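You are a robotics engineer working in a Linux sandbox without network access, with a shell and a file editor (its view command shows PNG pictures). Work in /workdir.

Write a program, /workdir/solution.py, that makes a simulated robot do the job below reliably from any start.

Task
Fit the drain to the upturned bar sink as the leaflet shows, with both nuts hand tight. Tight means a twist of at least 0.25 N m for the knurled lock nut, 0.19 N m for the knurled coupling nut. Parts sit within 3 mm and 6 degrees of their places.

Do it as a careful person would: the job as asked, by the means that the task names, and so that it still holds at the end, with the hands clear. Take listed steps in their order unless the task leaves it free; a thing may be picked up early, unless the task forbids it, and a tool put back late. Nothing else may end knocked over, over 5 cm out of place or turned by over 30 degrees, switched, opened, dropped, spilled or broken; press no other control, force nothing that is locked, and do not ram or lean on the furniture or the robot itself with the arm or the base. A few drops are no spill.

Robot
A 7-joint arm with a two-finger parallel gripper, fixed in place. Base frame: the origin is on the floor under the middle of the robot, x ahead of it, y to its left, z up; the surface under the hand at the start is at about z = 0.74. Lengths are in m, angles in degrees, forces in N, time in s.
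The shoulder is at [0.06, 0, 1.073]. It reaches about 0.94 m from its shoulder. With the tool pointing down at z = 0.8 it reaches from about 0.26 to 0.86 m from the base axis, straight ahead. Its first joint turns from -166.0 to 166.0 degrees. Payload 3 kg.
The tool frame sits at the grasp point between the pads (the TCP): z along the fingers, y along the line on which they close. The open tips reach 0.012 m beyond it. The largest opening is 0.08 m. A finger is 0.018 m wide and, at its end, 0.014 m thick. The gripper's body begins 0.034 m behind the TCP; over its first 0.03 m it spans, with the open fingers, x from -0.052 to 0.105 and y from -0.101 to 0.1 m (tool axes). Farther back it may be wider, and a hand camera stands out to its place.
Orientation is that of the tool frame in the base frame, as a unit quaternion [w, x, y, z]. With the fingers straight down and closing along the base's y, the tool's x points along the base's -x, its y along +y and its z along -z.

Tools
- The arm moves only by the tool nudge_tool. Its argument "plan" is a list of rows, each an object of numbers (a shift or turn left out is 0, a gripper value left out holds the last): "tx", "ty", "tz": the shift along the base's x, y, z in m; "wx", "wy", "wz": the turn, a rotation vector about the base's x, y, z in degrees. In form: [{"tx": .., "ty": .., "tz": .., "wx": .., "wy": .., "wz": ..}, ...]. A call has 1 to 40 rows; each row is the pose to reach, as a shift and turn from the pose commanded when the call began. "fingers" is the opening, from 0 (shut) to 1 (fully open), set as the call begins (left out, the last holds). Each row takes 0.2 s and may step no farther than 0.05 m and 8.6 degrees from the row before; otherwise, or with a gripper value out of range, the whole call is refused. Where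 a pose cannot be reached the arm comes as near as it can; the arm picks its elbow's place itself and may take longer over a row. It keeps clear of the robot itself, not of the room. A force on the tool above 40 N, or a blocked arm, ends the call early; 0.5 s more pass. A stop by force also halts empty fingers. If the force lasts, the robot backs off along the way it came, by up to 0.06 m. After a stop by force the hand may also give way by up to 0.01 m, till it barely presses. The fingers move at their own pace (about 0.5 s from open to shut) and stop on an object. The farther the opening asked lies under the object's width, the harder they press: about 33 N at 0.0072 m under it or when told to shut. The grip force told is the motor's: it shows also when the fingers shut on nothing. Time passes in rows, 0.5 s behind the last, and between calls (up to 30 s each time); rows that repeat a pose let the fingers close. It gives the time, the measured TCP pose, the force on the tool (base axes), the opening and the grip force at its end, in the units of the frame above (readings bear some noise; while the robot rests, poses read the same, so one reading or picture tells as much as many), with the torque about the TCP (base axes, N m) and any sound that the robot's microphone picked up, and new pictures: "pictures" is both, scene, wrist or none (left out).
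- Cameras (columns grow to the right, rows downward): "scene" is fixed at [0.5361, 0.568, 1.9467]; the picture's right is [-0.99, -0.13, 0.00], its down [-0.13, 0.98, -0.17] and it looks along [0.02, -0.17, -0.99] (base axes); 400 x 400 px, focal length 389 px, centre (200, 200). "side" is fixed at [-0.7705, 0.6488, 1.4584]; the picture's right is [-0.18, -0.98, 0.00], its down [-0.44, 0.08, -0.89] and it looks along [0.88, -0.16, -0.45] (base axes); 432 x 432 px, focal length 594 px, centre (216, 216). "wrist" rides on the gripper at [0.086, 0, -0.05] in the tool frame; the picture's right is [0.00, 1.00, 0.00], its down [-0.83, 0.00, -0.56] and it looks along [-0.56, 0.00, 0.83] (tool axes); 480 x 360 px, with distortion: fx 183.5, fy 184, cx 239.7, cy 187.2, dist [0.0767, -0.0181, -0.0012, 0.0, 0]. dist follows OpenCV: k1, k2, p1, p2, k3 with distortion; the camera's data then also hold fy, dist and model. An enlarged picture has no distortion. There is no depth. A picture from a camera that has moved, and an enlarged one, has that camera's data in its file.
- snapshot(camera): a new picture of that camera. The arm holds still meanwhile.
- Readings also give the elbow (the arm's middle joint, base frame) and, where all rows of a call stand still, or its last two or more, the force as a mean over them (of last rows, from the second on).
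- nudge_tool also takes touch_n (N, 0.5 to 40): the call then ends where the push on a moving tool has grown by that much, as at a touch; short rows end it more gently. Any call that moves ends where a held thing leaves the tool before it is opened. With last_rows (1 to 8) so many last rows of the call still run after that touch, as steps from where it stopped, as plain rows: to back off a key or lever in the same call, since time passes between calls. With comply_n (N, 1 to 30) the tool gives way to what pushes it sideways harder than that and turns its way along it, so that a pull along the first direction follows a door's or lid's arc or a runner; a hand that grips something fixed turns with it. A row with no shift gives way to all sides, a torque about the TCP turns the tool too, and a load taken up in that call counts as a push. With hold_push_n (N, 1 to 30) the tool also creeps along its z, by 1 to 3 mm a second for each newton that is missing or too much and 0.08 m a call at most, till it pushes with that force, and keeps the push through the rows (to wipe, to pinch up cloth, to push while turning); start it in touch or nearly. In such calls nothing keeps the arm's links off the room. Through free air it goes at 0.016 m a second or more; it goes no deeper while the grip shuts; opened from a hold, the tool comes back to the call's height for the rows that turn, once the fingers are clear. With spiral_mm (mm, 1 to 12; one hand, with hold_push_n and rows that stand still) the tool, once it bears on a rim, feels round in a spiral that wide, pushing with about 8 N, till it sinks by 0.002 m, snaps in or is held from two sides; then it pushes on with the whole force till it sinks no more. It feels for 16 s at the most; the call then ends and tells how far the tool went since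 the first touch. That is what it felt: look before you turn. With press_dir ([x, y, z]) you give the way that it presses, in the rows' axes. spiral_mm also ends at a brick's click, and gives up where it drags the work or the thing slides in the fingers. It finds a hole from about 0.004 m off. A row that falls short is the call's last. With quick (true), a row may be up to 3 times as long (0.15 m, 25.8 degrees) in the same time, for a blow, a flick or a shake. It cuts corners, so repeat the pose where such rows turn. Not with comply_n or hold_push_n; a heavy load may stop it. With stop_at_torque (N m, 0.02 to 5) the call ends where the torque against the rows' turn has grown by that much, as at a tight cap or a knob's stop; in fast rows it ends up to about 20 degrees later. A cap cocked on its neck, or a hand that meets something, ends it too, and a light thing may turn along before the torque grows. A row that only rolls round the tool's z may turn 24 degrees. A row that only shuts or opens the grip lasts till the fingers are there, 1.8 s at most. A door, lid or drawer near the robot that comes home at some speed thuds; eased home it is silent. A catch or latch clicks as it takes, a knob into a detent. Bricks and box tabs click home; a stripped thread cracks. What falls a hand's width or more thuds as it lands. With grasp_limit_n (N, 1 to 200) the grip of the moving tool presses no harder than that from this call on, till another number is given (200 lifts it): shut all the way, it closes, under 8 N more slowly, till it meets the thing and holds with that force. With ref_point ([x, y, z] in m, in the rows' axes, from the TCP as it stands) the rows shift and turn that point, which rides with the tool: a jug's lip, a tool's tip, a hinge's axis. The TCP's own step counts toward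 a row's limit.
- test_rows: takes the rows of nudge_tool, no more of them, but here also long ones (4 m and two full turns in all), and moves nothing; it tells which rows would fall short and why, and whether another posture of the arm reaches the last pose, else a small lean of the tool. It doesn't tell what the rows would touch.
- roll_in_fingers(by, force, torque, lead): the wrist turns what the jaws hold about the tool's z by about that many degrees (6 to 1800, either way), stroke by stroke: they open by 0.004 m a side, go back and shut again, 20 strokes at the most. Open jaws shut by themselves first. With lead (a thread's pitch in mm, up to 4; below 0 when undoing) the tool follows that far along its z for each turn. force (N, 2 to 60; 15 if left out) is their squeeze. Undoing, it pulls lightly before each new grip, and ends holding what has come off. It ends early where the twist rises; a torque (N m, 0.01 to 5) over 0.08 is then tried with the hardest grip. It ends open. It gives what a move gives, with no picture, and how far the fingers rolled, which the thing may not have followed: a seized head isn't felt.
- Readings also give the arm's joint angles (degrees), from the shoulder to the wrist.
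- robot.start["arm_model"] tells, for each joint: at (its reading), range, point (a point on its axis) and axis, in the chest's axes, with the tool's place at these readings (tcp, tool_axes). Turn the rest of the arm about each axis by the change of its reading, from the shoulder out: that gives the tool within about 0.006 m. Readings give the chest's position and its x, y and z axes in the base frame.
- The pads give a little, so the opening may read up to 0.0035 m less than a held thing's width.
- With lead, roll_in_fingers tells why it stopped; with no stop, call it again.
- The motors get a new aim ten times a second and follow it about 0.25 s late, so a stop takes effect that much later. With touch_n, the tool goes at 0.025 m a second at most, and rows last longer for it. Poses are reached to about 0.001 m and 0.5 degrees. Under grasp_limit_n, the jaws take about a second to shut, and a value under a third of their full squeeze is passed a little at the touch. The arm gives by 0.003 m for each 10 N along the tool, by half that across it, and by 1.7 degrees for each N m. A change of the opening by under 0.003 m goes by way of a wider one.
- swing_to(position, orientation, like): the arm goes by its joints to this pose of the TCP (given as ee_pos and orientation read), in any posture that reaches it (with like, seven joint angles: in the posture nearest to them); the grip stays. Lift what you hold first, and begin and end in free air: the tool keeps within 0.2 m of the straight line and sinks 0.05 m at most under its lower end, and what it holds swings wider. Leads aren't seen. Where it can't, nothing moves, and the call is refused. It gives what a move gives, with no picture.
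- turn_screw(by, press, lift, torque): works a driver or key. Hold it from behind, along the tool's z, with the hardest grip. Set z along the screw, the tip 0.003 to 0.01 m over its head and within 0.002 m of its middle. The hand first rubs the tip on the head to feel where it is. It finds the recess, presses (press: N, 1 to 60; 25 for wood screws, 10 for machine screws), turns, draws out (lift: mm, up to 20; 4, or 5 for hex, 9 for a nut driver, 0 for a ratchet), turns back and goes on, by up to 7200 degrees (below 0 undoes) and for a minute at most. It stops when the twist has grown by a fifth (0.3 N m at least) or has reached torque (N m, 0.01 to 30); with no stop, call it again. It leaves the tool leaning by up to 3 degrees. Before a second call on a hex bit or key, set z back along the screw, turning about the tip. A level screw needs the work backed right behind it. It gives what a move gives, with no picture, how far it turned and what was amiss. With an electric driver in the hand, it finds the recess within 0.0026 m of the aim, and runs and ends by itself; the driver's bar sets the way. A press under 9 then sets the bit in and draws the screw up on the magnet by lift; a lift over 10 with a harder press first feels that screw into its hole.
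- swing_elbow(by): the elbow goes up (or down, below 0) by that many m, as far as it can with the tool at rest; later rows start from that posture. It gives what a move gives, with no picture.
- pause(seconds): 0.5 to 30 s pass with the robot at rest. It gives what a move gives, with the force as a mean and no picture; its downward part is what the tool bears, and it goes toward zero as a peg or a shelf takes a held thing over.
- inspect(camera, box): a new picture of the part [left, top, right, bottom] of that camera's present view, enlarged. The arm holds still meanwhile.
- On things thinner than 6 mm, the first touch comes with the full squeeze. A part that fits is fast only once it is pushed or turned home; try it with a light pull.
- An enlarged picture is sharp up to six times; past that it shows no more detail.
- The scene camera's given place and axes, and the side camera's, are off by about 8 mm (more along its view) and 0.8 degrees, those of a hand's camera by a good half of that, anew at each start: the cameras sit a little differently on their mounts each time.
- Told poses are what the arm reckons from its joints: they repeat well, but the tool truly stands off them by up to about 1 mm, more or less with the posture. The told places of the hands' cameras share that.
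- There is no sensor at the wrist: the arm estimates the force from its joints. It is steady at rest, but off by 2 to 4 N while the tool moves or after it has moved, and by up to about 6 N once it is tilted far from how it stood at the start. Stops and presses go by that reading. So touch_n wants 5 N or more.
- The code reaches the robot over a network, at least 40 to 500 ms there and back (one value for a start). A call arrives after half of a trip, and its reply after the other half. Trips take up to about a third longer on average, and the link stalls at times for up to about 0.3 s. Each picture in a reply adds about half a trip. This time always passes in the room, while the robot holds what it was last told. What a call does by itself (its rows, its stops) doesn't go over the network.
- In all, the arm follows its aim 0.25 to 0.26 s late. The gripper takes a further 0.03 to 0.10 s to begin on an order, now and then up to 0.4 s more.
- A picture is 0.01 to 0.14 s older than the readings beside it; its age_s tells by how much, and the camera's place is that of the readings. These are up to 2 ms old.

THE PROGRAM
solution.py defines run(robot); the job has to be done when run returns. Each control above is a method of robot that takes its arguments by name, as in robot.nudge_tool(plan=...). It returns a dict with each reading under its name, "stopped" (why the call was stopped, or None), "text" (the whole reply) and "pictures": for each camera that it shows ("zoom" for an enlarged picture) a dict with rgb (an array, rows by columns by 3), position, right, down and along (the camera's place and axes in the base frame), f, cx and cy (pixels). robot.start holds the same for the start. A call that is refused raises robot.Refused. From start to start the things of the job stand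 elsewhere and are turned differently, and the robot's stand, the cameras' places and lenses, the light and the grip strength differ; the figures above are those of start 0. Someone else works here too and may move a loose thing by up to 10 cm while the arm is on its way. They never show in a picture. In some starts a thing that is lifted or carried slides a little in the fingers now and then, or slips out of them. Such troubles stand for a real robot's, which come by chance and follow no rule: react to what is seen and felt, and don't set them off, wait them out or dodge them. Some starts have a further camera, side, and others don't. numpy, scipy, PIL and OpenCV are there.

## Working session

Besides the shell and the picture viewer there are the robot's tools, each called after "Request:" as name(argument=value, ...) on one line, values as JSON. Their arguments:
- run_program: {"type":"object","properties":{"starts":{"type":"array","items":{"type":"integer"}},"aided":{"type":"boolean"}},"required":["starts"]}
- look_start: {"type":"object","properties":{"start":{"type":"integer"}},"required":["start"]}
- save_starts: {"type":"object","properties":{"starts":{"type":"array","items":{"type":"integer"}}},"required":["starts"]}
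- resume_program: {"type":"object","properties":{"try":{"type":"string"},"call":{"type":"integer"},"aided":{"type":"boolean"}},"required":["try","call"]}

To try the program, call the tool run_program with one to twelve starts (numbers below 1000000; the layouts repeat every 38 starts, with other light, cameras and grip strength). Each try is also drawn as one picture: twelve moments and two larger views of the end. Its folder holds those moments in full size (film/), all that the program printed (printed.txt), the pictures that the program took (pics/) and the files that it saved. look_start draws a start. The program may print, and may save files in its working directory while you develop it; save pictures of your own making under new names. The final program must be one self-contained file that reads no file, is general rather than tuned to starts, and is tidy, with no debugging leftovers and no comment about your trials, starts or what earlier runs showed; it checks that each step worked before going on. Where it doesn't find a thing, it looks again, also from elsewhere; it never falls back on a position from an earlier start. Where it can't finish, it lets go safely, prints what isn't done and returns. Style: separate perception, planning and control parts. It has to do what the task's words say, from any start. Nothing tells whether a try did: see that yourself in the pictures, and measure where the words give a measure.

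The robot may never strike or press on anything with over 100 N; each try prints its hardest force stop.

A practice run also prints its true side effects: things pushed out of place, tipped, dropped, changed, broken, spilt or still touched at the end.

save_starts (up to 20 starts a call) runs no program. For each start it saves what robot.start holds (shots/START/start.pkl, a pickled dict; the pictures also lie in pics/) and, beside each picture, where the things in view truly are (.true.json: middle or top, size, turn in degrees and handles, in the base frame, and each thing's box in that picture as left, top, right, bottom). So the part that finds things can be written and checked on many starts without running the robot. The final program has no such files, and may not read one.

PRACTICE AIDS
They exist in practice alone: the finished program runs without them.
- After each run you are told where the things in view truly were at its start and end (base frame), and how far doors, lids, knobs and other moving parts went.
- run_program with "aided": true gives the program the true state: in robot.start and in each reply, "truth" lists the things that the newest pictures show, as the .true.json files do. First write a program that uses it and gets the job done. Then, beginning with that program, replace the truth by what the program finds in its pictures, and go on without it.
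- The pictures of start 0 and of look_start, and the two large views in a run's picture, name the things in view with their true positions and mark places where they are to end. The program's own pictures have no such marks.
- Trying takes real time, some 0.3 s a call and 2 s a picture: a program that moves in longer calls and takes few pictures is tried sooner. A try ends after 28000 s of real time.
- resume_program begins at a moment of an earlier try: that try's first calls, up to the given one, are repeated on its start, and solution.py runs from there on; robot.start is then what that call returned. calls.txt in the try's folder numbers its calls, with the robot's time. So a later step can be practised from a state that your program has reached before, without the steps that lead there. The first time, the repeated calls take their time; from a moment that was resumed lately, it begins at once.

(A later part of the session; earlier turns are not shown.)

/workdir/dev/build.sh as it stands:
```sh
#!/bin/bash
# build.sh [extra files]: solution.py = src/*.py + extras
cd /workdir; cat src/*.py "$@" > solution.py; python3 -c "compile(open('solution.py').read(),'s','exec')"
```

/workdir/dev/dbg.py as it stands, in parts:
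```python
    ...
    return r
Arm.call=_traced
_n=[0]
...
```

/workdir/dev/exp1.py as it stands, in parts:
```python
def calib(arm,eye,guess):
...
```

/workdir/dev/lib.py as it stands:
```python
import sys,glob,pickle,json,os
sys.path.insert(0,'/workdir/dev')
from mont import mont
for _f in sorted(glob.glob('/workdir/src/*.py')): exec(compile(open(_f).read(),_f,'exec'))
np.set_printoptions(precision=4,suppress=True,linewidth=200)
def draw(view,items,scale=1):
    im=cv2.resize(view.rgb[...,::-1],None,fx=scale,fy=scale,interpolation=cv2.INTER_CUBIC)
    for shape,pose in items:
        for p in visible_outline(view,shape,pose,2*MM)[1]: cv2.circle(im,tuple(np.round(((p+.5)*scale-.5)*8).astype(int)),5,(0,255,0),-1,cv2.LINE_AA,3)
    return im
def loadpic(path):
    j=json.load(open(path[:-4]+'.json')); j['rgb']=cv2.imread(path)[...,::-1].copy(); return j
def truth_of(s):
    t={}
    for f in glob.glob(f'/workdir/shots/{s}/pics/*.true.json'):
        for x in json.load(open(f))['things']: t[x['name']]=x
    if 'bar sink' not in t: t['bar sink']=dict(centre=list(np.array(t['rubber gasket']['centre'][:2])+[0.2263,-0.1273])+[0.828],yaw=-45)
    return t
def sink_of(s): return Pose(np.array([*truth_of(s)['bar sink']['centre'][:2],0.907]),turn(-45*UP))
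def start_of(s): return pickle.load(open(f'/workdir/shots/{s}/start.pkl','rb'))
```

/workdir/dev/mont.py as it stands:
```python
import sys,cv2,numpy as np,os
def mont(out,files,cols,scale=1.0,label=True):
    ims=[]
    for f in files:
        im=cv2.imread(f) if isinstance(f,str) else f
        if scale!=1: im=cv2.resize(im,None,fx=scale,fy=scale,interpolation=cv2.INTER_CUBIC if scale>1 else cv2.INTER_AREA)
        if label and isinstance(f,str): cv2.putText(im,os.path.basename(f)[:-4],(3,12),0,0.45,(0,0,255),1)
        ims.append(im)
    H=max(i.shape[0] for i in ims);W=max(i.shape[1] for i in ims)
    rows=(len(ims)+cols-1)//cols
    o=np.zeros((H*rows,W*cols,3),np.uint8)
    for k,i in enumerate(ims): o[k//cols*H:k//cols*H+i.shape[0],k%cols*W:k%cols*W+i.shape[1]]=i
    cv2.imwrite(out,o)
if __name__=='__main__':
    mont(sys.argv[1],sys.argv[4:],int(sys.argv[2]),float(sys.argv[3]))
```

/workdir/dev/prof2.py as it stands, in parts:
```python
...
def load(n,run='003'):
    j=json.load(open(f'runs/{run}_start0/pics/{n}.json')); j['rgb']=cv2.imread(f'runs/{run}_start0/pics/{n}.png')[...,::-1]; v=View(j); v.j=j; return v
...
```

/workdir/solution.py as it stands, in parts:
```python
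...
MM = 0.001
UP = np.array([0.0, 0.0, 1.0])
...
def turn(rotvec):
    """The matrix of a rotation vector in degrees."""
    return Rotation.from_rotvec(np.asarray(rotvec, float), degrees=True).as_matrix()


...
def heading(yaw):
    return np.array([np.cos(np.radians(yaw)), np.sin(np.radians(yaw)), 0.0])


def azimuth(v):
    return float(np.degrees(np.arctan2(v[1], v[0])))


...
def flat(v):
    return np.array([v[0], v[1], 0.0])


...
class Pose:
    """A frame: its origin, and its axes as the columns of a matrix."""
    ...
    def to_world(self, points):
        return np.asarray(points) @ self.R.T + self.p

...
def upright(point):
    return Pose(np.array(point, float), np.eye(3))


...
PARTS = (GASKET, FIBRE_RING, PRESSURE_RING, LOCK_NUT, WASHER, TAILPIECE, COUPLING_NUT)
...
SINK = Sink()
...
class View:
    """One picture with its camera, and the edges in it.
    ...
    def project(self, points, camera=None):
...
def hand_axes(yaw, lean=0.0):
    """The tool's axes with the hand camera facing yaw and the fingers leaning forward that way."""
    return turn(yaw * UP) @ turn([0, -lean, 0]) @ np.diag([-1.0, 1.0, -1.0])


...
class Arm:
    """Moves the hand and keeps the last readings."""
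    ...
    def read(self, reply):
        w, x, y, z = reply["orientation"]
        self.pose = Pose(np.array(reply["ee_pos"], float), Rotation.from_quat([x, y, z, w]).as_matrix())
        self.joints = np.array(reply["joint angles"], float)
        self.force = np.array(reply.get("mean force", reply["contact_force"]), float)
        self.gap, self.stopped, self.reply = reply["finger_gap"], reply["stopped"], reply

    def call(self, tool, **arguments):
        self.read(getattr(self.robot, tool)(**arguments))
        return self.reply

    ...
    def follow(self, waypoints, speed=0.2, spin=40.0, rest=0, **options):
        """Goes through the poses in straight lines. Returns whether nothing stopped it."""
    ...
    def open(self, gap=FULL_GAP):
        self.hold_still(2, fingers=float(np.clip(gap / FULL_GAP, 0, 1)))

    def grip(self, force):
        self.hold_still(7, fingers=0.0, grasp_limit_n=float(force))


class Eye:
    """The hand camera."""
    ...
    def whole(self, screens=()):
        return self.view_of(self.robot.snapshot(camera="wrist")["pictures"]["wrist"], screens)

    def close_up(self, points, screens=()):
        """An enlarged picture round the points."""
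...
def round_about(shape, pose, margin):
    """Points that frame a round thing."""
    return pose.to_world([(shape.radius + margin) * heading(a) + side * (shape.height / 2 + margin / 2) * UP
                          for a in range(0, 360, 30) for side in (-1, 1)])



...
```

```bash
cd /workdir; grep -v "fingers" runs/016_start0/printed.txt | cut -c1-150 | tail -n +3; python3 dev/mont.py dev/a.png 4 0.7 runs/016_start0/d0*.png runs/016_start0/film/*06*.png
```

```text
   [309] nudge n10 {'touch_n': 8} p[461.1 491.9 917.7] F[-1.2  2.4  1.1] Mz0.09 g63.8/0.1 j3 2 
knurled coupling nut nut 0.44 0.68 [463.26 490.38 914.49] [ 1.56 -0.42 57.28]
{'name': 'knurled coupling nut', 'centre': [0.463, 0.491, 0.915], 'size': [0.048, 0.048, 0.016], 'yaw': -86.0, 'tilt': 0, 'foot_top_z': [0.907, 0.923]
[  60.    22.3   -2.3  128.6 -140.3   55.   -17.6]
   [313] nudge n3  p[460.8 490.1 917.4] F[ 0.2  0.9 -0.8] Mz0.45 g59.8/0.1 j3 -2 
   [320] nudge n14  p[461.6 493.2 917.1] F[0.  1.4 2.7] Mz-0.01 g47.0/12.1 j3 2 
stroke 0 dMz -0.38 lag [ 0.26 -0.06  0.01]
   [330] nudge n14  p[461.5 493.  916.5] F[-0.4  0.3  3.5] Mz-0.09 g47.5/12.5 j3 2 
stroke 1 dMz -0.57 lag [0.33 0.08 0.16]
   [340] nudge n14  p[461.8 492.9 915.9] F[ 2.5 -0.4  3.1] Mz-0.05 g46.9/12.8 j3 1 
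stroke 2 dMz -0.26 lag [ 0.36 -0.01 -0.1 ]
knurled coupling nut nut 0.47 0.63 [463.05 490.52 914.28] [-0.47 -0.53 57.3 ]
{'name': 'knurled coupling nut', 'centre': [0.463, 0.491, 0.914], 'size': [0.048, 0.048, 0.016], 'yaw': 66.0, 'tilt': 0, 'foot_top_z': [0.906, 0.922]}
[  62.7   22.6   -5.1  128.4 -140.1   54.3  -17. ]
   [346] nudge n3  p[460.9 489.9 917.2] F[-1.2  1.3  0.4] Mz0.15 g59.8/0.0 j3 -5 
   [352] nudge n14  p[461.5 493.  916.9] F[1.  0.8 3.2] Mz-0.01 g46.6/15.9 j3 1 
stroke 3 dMz -0.18 lag [ 0.3  -0.    0.19]
   [362] nudge n14  p[461.6 492.9 916.4] F[-0.5 -0.5  3.2] Mz-0.03 g47.5/12.5 j3 0 
stroke 4 dMz -0.32 lag [ 0.26 -0.06  0.01]
   [372] nudge n14  p[461.4 493.  915.8] F[-0.6  0.   3.5] Mz-0.04 g47.2/12.9 j3 -1 
stroke 5 dMz -0.39 lag [ 0.17 -0.12  0.26]
knurled coupling nut nut 0.41 0.62 [462.88 490.44 913.03] [-0.15 -0.3  57.3 ]
{'name': 'knurled coupling nut', 'centre': [0.463, 0.491, 0.912], 'size': [0.048, 0.048, 0.016], 'yaw': -142.0, 'tilt': 0, 'foot_top_z': [0.904, 0.92]
[  64.9   22.8   -7.4  128.2 -140.    53.8  -16.2]
   [378] nudge n3  p[461.  490.1 916. ] F[-0.3  0.3  0.2] Mz0.35 g60.2/0.2 j3 -7 
   [384] nudge n14  p[461.5 492.8 915.9] F[0.4 0.1 3.7] Mz-0.04 g46.2/12.9 j3 -1 
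stroke 6 dMz -0.33 lag [ 0.19 -0.04  0.09]
   [394] nudge n14  p[461.8 492.7 915.2] F[2.5 0.7 4.1] Mz0.08 g47.5/12.5 j3 -2 
stroke 7 dMz -0.01 lag [0.25 0.11 0.09]
   [405] nudge n14  p[461.6 493.  914.6] F[ 0.6 -0.1  3.4] Mz-0.11 g47.4/12.9 j3 -3 
stroke 8 dMz -0.48 lag [ 0.15 -0.1  -0.1 ]
knurled coupling nut nut 0.41 0.62 [462.63 490.43 911.97] [ 1.19  0.28 57.29]
{'name': 'knurled coupling nut', 'centre': [0.463, 0.491, 0.911], 'size': [0.048, 0.048, 0.016], 'yaw': 10.0, 'tilt': 0, 'foot_top_z': [0.903, 0.919]}
[  66.5   23.1   -9.   128.2 -140.    53.7  -15.7]
   [410] nudge n3  p[460.8 489.8 914.3] F[ 0.  -0.1 -1. ] Mz0.33 g60.5/0.1 j3 -9 
   [416] nudge n14  p[461.6 493.3 914.2] F[ 0.  -0.5  2.9] Mz-0.04 g46.2/12.9 j3 -4 
stroke 9 dMz -0.33 lag [0.33 0.08 0.16]
   [426] nudge n14  p[461.4 493.1 914.5] F[ 0.2 -0.5  3.3] Mz-0.27 g47.4/13.6 j3 -4 
stroke 10 dMz -0.65 lag [ 0.23 -0.13 -0.03]
   [437] nudge n14  p[461.3 493.4 913.6] F[-1.3 -0.2  3. ] Mz0.02 g47.5/13.2 j3 -5 
stroke 11 dMz -0.2 lag [ 0.25 -0.16  0.33]
knurled coupling nut nut 0.45 0.65 [462.97 490.73 910.58] [-0.17 -1.18 57.29]
{'name': 'knurled coupling nut', 'centre': [0.463, 0.491, 0.91], 'size': [0.048, 0.048, 0.016], 'yaw': 161.0, 'tilt': 0, 'foot_top_z': [0.902, 0.918]}
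[  69.3   23.4  -11.7  128.  -139.5   53.1  -14.9]
   [442] nudge n3  p[461.  490.3 913.8] F[-0.2 -0.4 -0.5] Mz0.48 g60.5/0.1 j3 -12 
   [448] nudge n14  p[461.5 493.2 913.6] F[-0.2  0.   3.4] Mz0.18 g46.2/13.3 j3 -6 
stroke 12 dMz -0.23 lag [ 0.11 -0.    0.02]
   [458] nudge n14  p[461.5 492.8 912.7] F[-0.6 -1.5  3.6] Mz-0.02 g47.4/12.9 j3 -6 
stroke 13 dMz -0.28 lag [0.43 0.13 0.05]
   [468] nudge n14  p[461.5 492.8 912.4] F[1.  0.8 5. ] Mz0.13 g47.5/12.3 j3 -7 
stroke 14 dMz -0.27 lag [0.33 0.08 0.16]
knurled coupling nut nut 0.43 0.6 [462.7  490.5  909.34] [ 0.11 -0.25 57.3 ]
{'name': 'knurled coupling nut', 'centre': [0.463, 0.491, 0.909], 'size': [0.048, 0.048, 0.016], 'yaw': -48.0, 'tilt': 0, 'foot_top_z': [0.901, 0.917]
[  73.5   24.   -15.9  127.7 -139.2   52.1  -13.6]
   [474] nudge n3  p[460.8 490.1 912.8] F[-0.6  0.4 -0.6] Mz0.4 g60.5/0.0 j3 -16 
   [480] nudge n14  p[461.4 493.1 912.6] F[-1.  -0.8  4.2] Mz0.08 g46.2/13.1 j3 -8 
stroke 15 dMz -0.32 lag [ 0.13 -0.19  0.08]
   [490] nudge n14  p[461.6 493.  911.9] F[-1.6 -0.8  3.4] Mz0.11 g47.4/13.5 j3 -8 
stroke 16 dMz -0.13 lag [ 0.11 -0.27  0.26]
   [500] nudge n14  p[461.9 493.1 911.4] F[0.5 0.8 3.4] Mz0.31 g47.5/13.2 j3 -10 
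stroke 17 dMz 0.1 lag [ 0.35 -0.18 -0.34]
knurled coupling nut nut 0.43 0.71 [463.12 490.76 907.35] [ 0.93  0.37 57.29]
{'name': 'knurled coupling nut', 'centre': [0.463, 0.491, 0.907], 'size': [0.048, 0.048, 0.016], 'yaw': 104.0, 'tilt': 0, 'foot_top_z': [0.899, 0.915]
[  76.3   24.7  -18.7  127.5 -138.7   51.6  -12.9]
   [506] nudge n3  p[460.9 490.6 910.2] F[ 0.5 -0.2 -0.5] Mz0.48 g59.5/0.1 j3 -19 
   [512] nudge n14  p[461.3 493.1 910.6] F[0.9 0.5 4.2] Mz0.0 g46.6/16.8 j3 -10 
stroke 18 dMz -0.51 lag [ 0.16  0.17 -0.18]
   [523] nudge n14  p[461.5 492.6 910.4] F[-0.6 -2.5  3.7] Mz0.31 g46.6/12.0 j3 -12 
stroke 19 dMz 0.18 lag [-0.   -0.04 -0.08]
   [533] nudge n14  p[461.3 492.2 909.5] F[-0.9 -3.6  4.3] Mz0.11 g46.4/16.0 j3 -12 
stroke 20 dMz -0.23 lag [-0.   -0.04 -0.08]
knurled coupling nut nut 0.43 0.68 [461.62 491.11 907.75] [ 0.56  1.26 57.28]
{'name': 'knurled coupling nut', 'centre': [0.462, 0.492, 0.907], 'size': [0.048, 0.048, 0.016], 'yaw': 93.0, 'tilt': 0, 'foot_top_z': [0.899, 0.915]}
[  77.3   25.   -19.7  127.5 -138.8   51.1  -12.2]
   [540] nudge n3  p[461.  489.8 911.5] F[-0.6  1.1  0. ] Mz0.21 g60.5/0.0 j3 -20 
   [546] nudge n14  p[461.2 491.8 910. ] F[-1.4 -2.2  3.3] Mz0.34 g46.2/16.2 j3 -13 
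stroke 21 dMz 0.14 lag [ 0.02  0.03 -0.05]
   [556] nudge n14  p[461.2 491.3 910.2] F[-0.8 -3.7  4.9] Mz0.46 g46.2/15.6 j3 -13 
stroke 22 dMz 0.37 lag [ 0.11 -0.    0.02]
   [567] nudge n14  p[461.  490.8 909.6] F[-2.  -4.6  4.2] Mz0.05 g46.2/15.8 j3 -14 
stroke 23 dMz -0.26 lag [ 0.11 -0.    0.02]
knurled coupling nut nut 0.28 0.59 [459.94 490.94 906.43] [ 3.47  1.54 57.17]
{'name': 'knurled coupling nut', 'centre': [0.46, 0.492, 0.907], 'size': [0.048, 0.048, 0.016], 'yaw': 91.0, 'tilt': 0, 'foot_top_z': [0.899, 0.915]}
[  79.1   25.4  -21.6  127.2 -138.5   50.7  -11.5]
   [573] nudge n3  p[461.2 490.6 910.3] F[ 0.6  2.1 -0.3] Mz0.3 g60.2/0.0 j3 -22 
   [579] nudge n14  p[461.5 490.9 909. ] F[ 1.2 -2.4  3. ] Mz0.31 g46.2/15.7 j3 -14 
stroke 24 dMz 0.04 lag [ 0.04 -0.25  0.34]
   [589] nudge n14  p[462.9 489.4 908.7] F[ 1.8 -5.1  4.4] Mz0.04 g46.2/12.2 j3 -15 
stroke 25 dMz -0.09 lag [ 0.11 -0.    0.02]
   [600] nudge n14  p[463.2 489.1 909. ] F[ 0.5 -6.7  4.6] Mz0.33 g46.1/16.6 j3 -15 
stroke 26 dMz 0.0 lag [ 0.17 -0.03 -0.06]
knurled coupling nut nut 0.13 0.18 [462.61 493.22 903.54] [-0.7  -0.83 57.29]
{'name': 'knurled coupling nut', 'centre': [0.456, 0.496, 0.907], 'size': [0.048, 0.048, 0.016], 'yaw': 87.0, 'tilt': 0, 'foot_top_z': [0.899, 0.915]}
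[  80.3   25.8  -22.7  127.2 -138.8   50.6  -10.9]
   [606] nudge n3  p[460.5 491.3 908.2] F[-0.4  3.4  2.2] Mz0.51 g60.6/1.6 j3 -23 
   [612] nudge n14  p[462.8 489.6 907.2] F[-0.4 -8.   6.2] Mz0.43 g46.2/14.9 j3 -15 
stroke 27 dMz 0.05 lag [ 0.   -0.21 -0.17]
   [617] nudge n8  p[406.6 547.  908.7] F[2.2 1.8 3.3] Mz-0.03 g60.2/0.0 j3 -12 
```

View /workdir/dev/a.png

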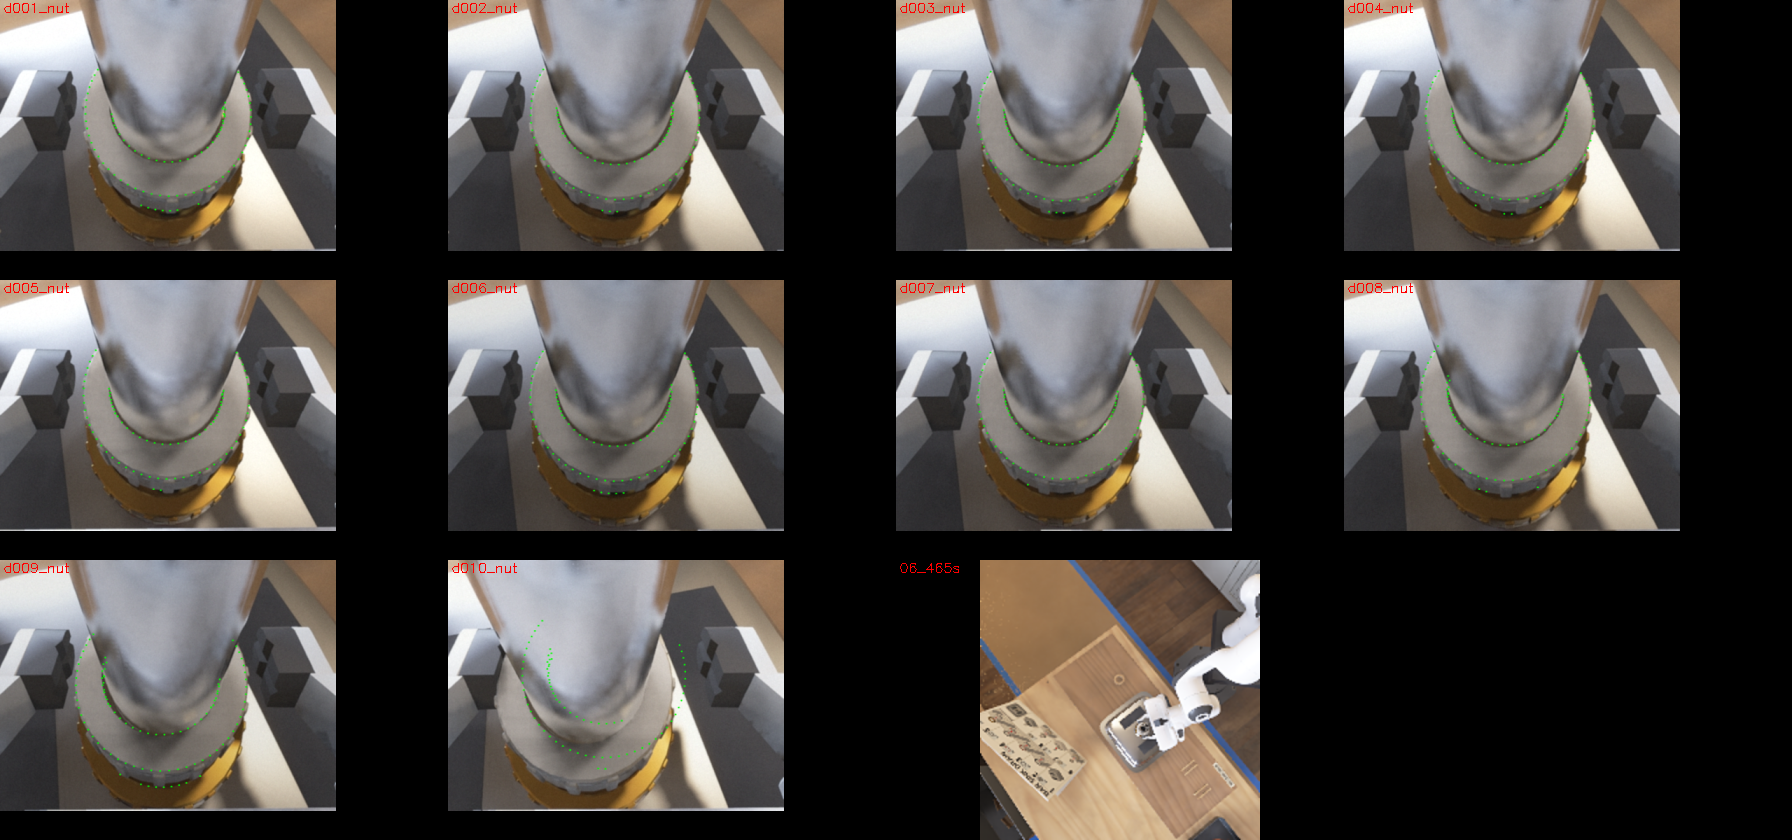

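```bash
cd /workdir; grep -n "roll_" runs/013_start0/printed.txt | cut -c150-400; grep -n "48[0-9]\.\|49[0-9]\." runs/016_start0/calls.txt; grep -n roll runs/013_start0/calls.txt
cat > dev/exp7.py <<'EOF'
def run(robot):
    arm=Arm(robot)
    sink=Pose(np.array([463.3,491,907.0])*MM,turn(-45.2*UP))
    az=azimuth(sink.p-arm.kinematics.shoulder)
    nut=upright(sink.p+0.001*UP)
    def at(off,back=0.003,up=0.003,lean=-79): return Pose(nut.p-back*heading(az+off)+up*UP,hand_axes(az+off+180,lean))
    def tr():
        T={t['name']:t for t in robot.snapshot(camera='scene')['truth']}
        return [(T[n]['yaw'],T[n]['centre']) for n in ('knurled coupling nut','bar sink') if n in T]
    def mz():
        return np.round([arm.call('pause',seconds=0.5)['moment'][2] for _ in range(3)],2)
    for k in range(2):
        arm.follow([at(a) for a in np.linspace(-95,-25,10)[1:]],rest=2,spin=42,fingers=60/80)
        arm.grip(33); print('start',mz(),tr())
        for a in range(-30,-96,-5):
            arm.follow([at(a)],spin=12,rest=1); print('  a',a,mz(),tr())
            if k==1 and a<-70: break
        arm.open(0.06); print('open',mz(),tr())
        if k==1: break
EOF
dev/build.sh dev/dbg.py dev/exp7.py; sed -i 's/^Arm.call=_traced//' solution.py
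```

```text
lled: 1020.0 | strokes: 7
254:254 480.2 s nudge_tool
255:255 481.4 s nudge_tool
256:256 484.3 s nudge_tool
257:257 486.9 s nudge_tool
258:258 490.3 s nudge_tool
259:259 491.4 s nudge_tool
260:260 494.4 s nudge_tool
261:261 497.1 s nudge_tool
94:94 193.4 s roll_in_fingers
```

Request:
resume_program(try="runs/016_start0", call=259, aided=true)

```text
start 0: the program ran to its end; ended at 630 s after 142 calls; force stops 0; side effects: none; picture: runs/017_start0/film.png
truly, at the start (base frame, m): rubber gasket middle [0.237, 0.619, 0.759], turned -45.0 degrees; fibre friction ring middle [0.173, 0.711, 0.758], turned -45.0 degrees; pressure ring middle [0.354, 0.645, 0.753], turned -140.0 degrees; flanged washer middle [0.612, 0.3, 0.758], turned -147.0 degrees; chrome tailpiece middle [0.523, 0.303, 0.794], turned -41.0 degrees; knurled lock nut middle [0.317, 0.772, 0.755], turned -99.0 degrees; knurled coupling nut middle [0.768, 0.354, 0.757], turned -105.0 degrees; bar sink middle [0.463, 0.491, 0.828], turned -45.0 degrees
truly, at the end (base frame, m): rubber gasket middle [0.464, 0.492, 0.861], turned -44.0 degrees; fibre friction ring middle [0.464, 0.492, 0.863], turned -44.0 degrees; pressure ring middle [0.464, 0.492, 0.869], turned -50.0 degrees; chrome tailpiece middle [0.463, 0.492, 0.954], turned -40.0 degrees; knurled lock nut middle [0.463, 0.492, 0.88], turned -31.0 degrees; knurled coupling nut middle [0.463, 0.492, 0.907], turned 94.0 degrees; bar sink middle [0.463, 0.492, 0.828], turned -45.0 degrees; drain job board middle [0.456, 0.485, 0.749], turned -45.0 degrees; leg job board middle [0.495, 0.587, 0.496], turned -45.0 degrees
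 [0.25 0.26 0.26] [(171.0, [0.463, 0.491, 0.908]), (-45.0, [0.463, 0.491, 0.828])]
  a -30 [0.29 0.28 0.24] [(166.0, [0.463, 0.491, 0.908]), (-45.0, [0.463, 0.491, 0.828])]
  a -35 [0.32 0.3  0.35] [(161.0, [0.463, 0.491, 0.908]), (-45.0, [0.463, 0.491, 0.828])]
  a -40 [0.18 0.16 0.2 ] [(156.0, [0.463, 0.491, 0.908]), (-45.0, [0.463, 0.491, 0.828])]
  a -45 [0.21 0.19 0.19] [(151.0, [0.463, 0.491, 0.908]), (-45.0, [0.463, 0.491, 0.828])]
  a -50 [0.44 0.4  0.39] [(146.0, [0.463, 0.491, 0.908]), (-45.0, [0.463, 0.491, 0.828])]
  a -55 [0.26 0.23 0.2 ] [(141.0, [0.463, 0.491, 0.908]), (-45.0, [0.463, 0.491, 0.828])]
  a -60 [0.13 0.2  0.15] [(136.0, [0.463, 0.491, 0.908]), (-45.0, [0.463, 0.491, 0.828])]
  a -65 [0.2  0.21 0.14] [(131.0, [0.463, 0.491, 0.908]), (-45.0, [0.463, 0.491, 0.828])]
  a -70 [ 0.06  0.01 -0.02] [(126.0, [0.463, 0.491, 0.907]), (-45.0, [0.463, 0.491, 0.828])]
  a -75 [0.02 0.   0.04] [(121.0, [0.463, 0.491, 0.907]), (-45.0, [0.463, 0.491, 0.828])]
  a -80 [-0.08 -0.04 -0.05] [(116.0, [0.463, 0.491, 0.907]), (-45.0, [0.463, 0.491, 0.828])]
  a -85 [0.09 0.15 0.12] [(111.0, [0.463, 0.492, 0.907]), (-45.0, [0.463, 0.492, 0.828])]
  a -90 [0.07 0.09 0.09] [(106.0, [0.463, 0.492, 0.907]), (-45.0, [0.463, 0.492, 0.828])]
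  a -95 [0.33 0.2  0.12] [(102.0, [0.463, 0.492, 0.907]), (-45.0, [0.463, 0.492, 0.828])]
open [0.02 0.03 0.02] [(102.0, [0.463, 0.492, 0.907]), (-45.0, [0.463, 0.492, 0.828])]
start [0.23 0.23 0.25] [(102.0, [0.463, 0.492, 0.907]), (-45.0, [0.463, 0.492, 0.828])]
  a -30 [0.52 0.36 0.34] [(97.0, [0.463, 0.492, 0.907]), (-45.0, [0.463, 0.492, 0.828])]
  a -35 [0.9  0.39 0.93] [(94.0, [0.463, 0.492, 0.907]), (-45.0, [0.463, 0.492, 0.828])]
  a -40 [0.11 0.14 0.41] [(94.0, [0.463, 0.492, 0.907]), (-45.0, [0.463, 0.492, 0.828])]
  a -45 [0.1  0.19 0.34] [(94.0, [0.463, 0.492, 0.907]), (-45.0, [0.463, 0.492, 0.828])]
  a -50 [0.24 0.24 0.31] [(94.0, [0.463, 0.492, 0.907]), (-45.0, [0.463, 0.492, 0.828])]
  a -55 [0.5  0.54 0.46] [(94.0, [0.463, 0.492, 0.907]), (-45.0, [0.463, 0.492, 0.828])]
  a -60 [0.35 0.52 0.45] [(94.0, [0.463, 0.492, 0.907]), (-45.0, [0.463, 0.492, 0.828])]
  a -65 [0.73 0.67 0.9 ] [(94.0, [0.463, 0.492, 0.907]), (-45.0, [0.463, 0.492, 0.828])]
  a -70 [0.71 0.47 0.34] [(94.0, [0.463, 0.492, 0.907]), (-45.0, [0.463, 0.492, 0.828])]
  a -75 [0.2  0.13 0.25] [(94.0, [0.463, 0.492, 0.907]), (-45.0, [0.463, 0.492, 0.828])]
open [0.07 0.1  0.13] [(94.0, [0.463, 0.492, 0.907]), (-45.0, [0.463, 0.492, 0.828])]
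```

```bash
cd /workdir; python3 - <<'EOF'
exec(open('/workdir/dev/lib.py').read())
for s in range(0,38,3):
    st=start_of(s); p=st['pictures']['scene']; print(s,st['chest position'],st['ee_pos'],np.round(p['position'],2),np.round(p['along'],2),round(p['f']),p['rgb'].shape,list(st['pictures']),len(json.load(open(f'shots/{s}/pics/000_scene.true.json'))['things']), round(st['pictures']['wrist']['f']))
EOF
cat > dev/exp8.py <<'EOF'
def lookout(arm,T,h):
    az=azimuth(T-arm.kinematics.shoulder); p=T-(0.4*(h+0.05)-0.086)*heading(az)+h*UP
    r=np.linalg.norm(flat(p-arm.kinematics.shoulder))
    return Pose(p-max(0,r-0.77)*heading(az),hand_axes(az))
def run(robot):
    data=[]; T={}
    def note(r):
        for t in r.get('truth',[]): T[t['name']]=t
    note(robot.start)
    for tool in ('snapshot','inspect'):
        def wrapf(f):
            def g(**a):
                r=f(**a); note(r); data.append((tag[0],list(r['pictures'].values())[0],arm_state())); return r
            return g
        setattr(robot,tool,wrapf(getattr(robot,tool)))
    tag=['lens']; arm=Arm(robot)
    def arm_state(): return (arm.pose.p,arm.pose.R,arm.gap)
    eye=Eye(robot,arm)
    c=np.array([*T['bar sink']['centre'][:2],0.907]) if 'bar sink' in T else np.array([T['rubber gasket']['centre'][0]+0.2263,T['rubber gasket']['centre'][1]-0.1273,0.907])
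    tag[0]='cal'; sink=calib(arm,eye,Pose(c,turn(-45*UP))); board=sink.p[2]-SINK.HEIGHT
    scene=View(robot.start['pictures']['scene'])
    for side in (-1,1):
        P=sink.to_world([side*0.3,-0.01,-SINK.HEIGHT])
        arm.follow([Pose(flat(arm.pose.p)+1.05*UP,arm.pose.R),lookout(arm,P,0.30)],rest=3)
        tag[0]=f'survey{side}'; eye.whole(); eye.close_up(sink.to_world([(side*u,v,-SINK.HEIGHT) for u in (0.13,0.47) for v in (-0.19,0.19)]))
        xy=scene.project(sink.to_world([-side*0.3,-0.01,-SINK.HEIGHT])); xy=np.clip(xy,80,320)
        tag[0]=f'scene{-side}'; robot.inspect(camera='scene',box=[int(v) for v in np.r_[xy-80,xy+80]])
    for S in PARTS:
        if S.name not in T: continue
        P=np.array([*T[S.name]['centre'][:2],board])
        arm.follow([Pose(flat(arm.pose.p)+0.98*UP,arm.pose.R),Pose(flat(lookout(arm,P,0.14).p)+0.98*UP,lookout(arm,P,0.14).R),lookout(arm,P,0.14)],rest=3)
        tag[0]='wide '+S.name; eye.whole()
        tag[0]='near '+S.name; eye.close_up(round_about(S,upright(T[S.name]['centre']),20*MM))
    _pk.dump(dict(data=data,T=T,mount=(eye.mount.p,eye.mount.R),sink=(sink.p,sink.R)),open('data.pkl','wb'))
EOF
dev/build.sh dev/dbg.py dev/exp1.py dev/exp8.py; sed -i 's/^Arm.call=_traced//' solution.py
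```

```text
0 [0.0001, -0.0, 1.0731] [0.2674, 0.4918, 1.1652] [0.54 0.57 1.95] [ 0.02 -0.17 -0.99] 389 (400, 400, 3) ['scene', 'wrist', 'side'] 8 184
3 [0.0, -0.0001, 1.073] [0.3577, 0.1841, 1.1117] [0.09 0.04 1.87] [ 0.31  0.24 -0.92] 399 (400, 400, 3) ['scene', 'wrist', 'side'] 9 184
6 [-0.0, -0.0001, 1.0729] [0.2302, 0.5097, 1.1533] [0.53 0.48 1.92] [ 0.01 -0.11 -0.99] 344 (400, 400, 3) ['scene', 'wrist', 'side'] 8 184
9 [-0.0001, 0.0, 1.0729] [0.0978, 0.512, 1.086] [0.34 0.16 1.88] [ 0.06  0.3  -0.95] 352 (400, 400, 3) ['scene', 'wrist', 'side'] 9 184
12 [-0.0002, -0.0002, 1.0729] [0.0402, 0.4324, 1.1115] [0.15 0.31 1.9 ] [ 0.3   0.11 -0.95] 374 (400, 400, 3) ['scene', 'wrist', 'side'] 7 184
15 [-0.0001, 0.0001, 1.0729] [0.2738, 0.4006, 1.167] [0.56 0.19 1.85] [-0.02  0.22 -0.97] 387 (400, 400, 3) ['scene', 'wrist', 'side'] 8 184
18 [0.0, -0.0001, 1.073] [0.2015, 0.5206, 1.0692] [0.28 0.08 1.87] [ 0.09  0.22 -0.97] 387 (400, 400, 3) ['scene', 'wrist', 'side'] 9 184
21 [-0.0, 0.0001, 1.073] [0.3852, 0.0875, 1.0947] [-0.07  0.42  1.88] [ 0.37 -0.09 -0.93] 410 (400, 400, 3) ['scene', 'wrist', 'side'] 7 184
24 [-0.0001, -0.0001, 1.0729] [0.0728, 0.4279, 1.0788] [0.13 0.36 1.85] [ 0.39  0.09 -0.92] 488 (400, 400, 3) ['scene', 'wrist', 'side'] 7 184
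27 [0.0001, -0.0001, 1.0729] [0.1448, 0.4997, 1.1324] [0.37 0.06 1.87] [ 0.02  0.31 -0.95] 355 (400, 400, 3) ['scene', 'wrist', 'side'] 8 184
30 [0.0001, 0.0, 1.0732] [0.0454, 0.4336, 1.0778] [0.22 0.35 1.86] [ 0.15  0.1  -0.98] 427 (400, 400, 3) ['scene', 'wrist', 'side'] 8 184
33 [0.0001, 0.0001, 1.0731] [0.0393, 0.4197, 1.1092] [0.18 0.27 2.17] [ 0.23  0.17 -0.96] 536 (400, 400, 3) ['scene', 'wrist', 'side'] 7 184
36 [-0.0001, -0.0, 1.0728] [0.1586, 0.4612, 1.1267] [0.32 0.09 1.89] [ 0.15  0.21 -0.97] 416 (400, 400, 3) ['scene', 'wrist', 'side'] 7 184
```

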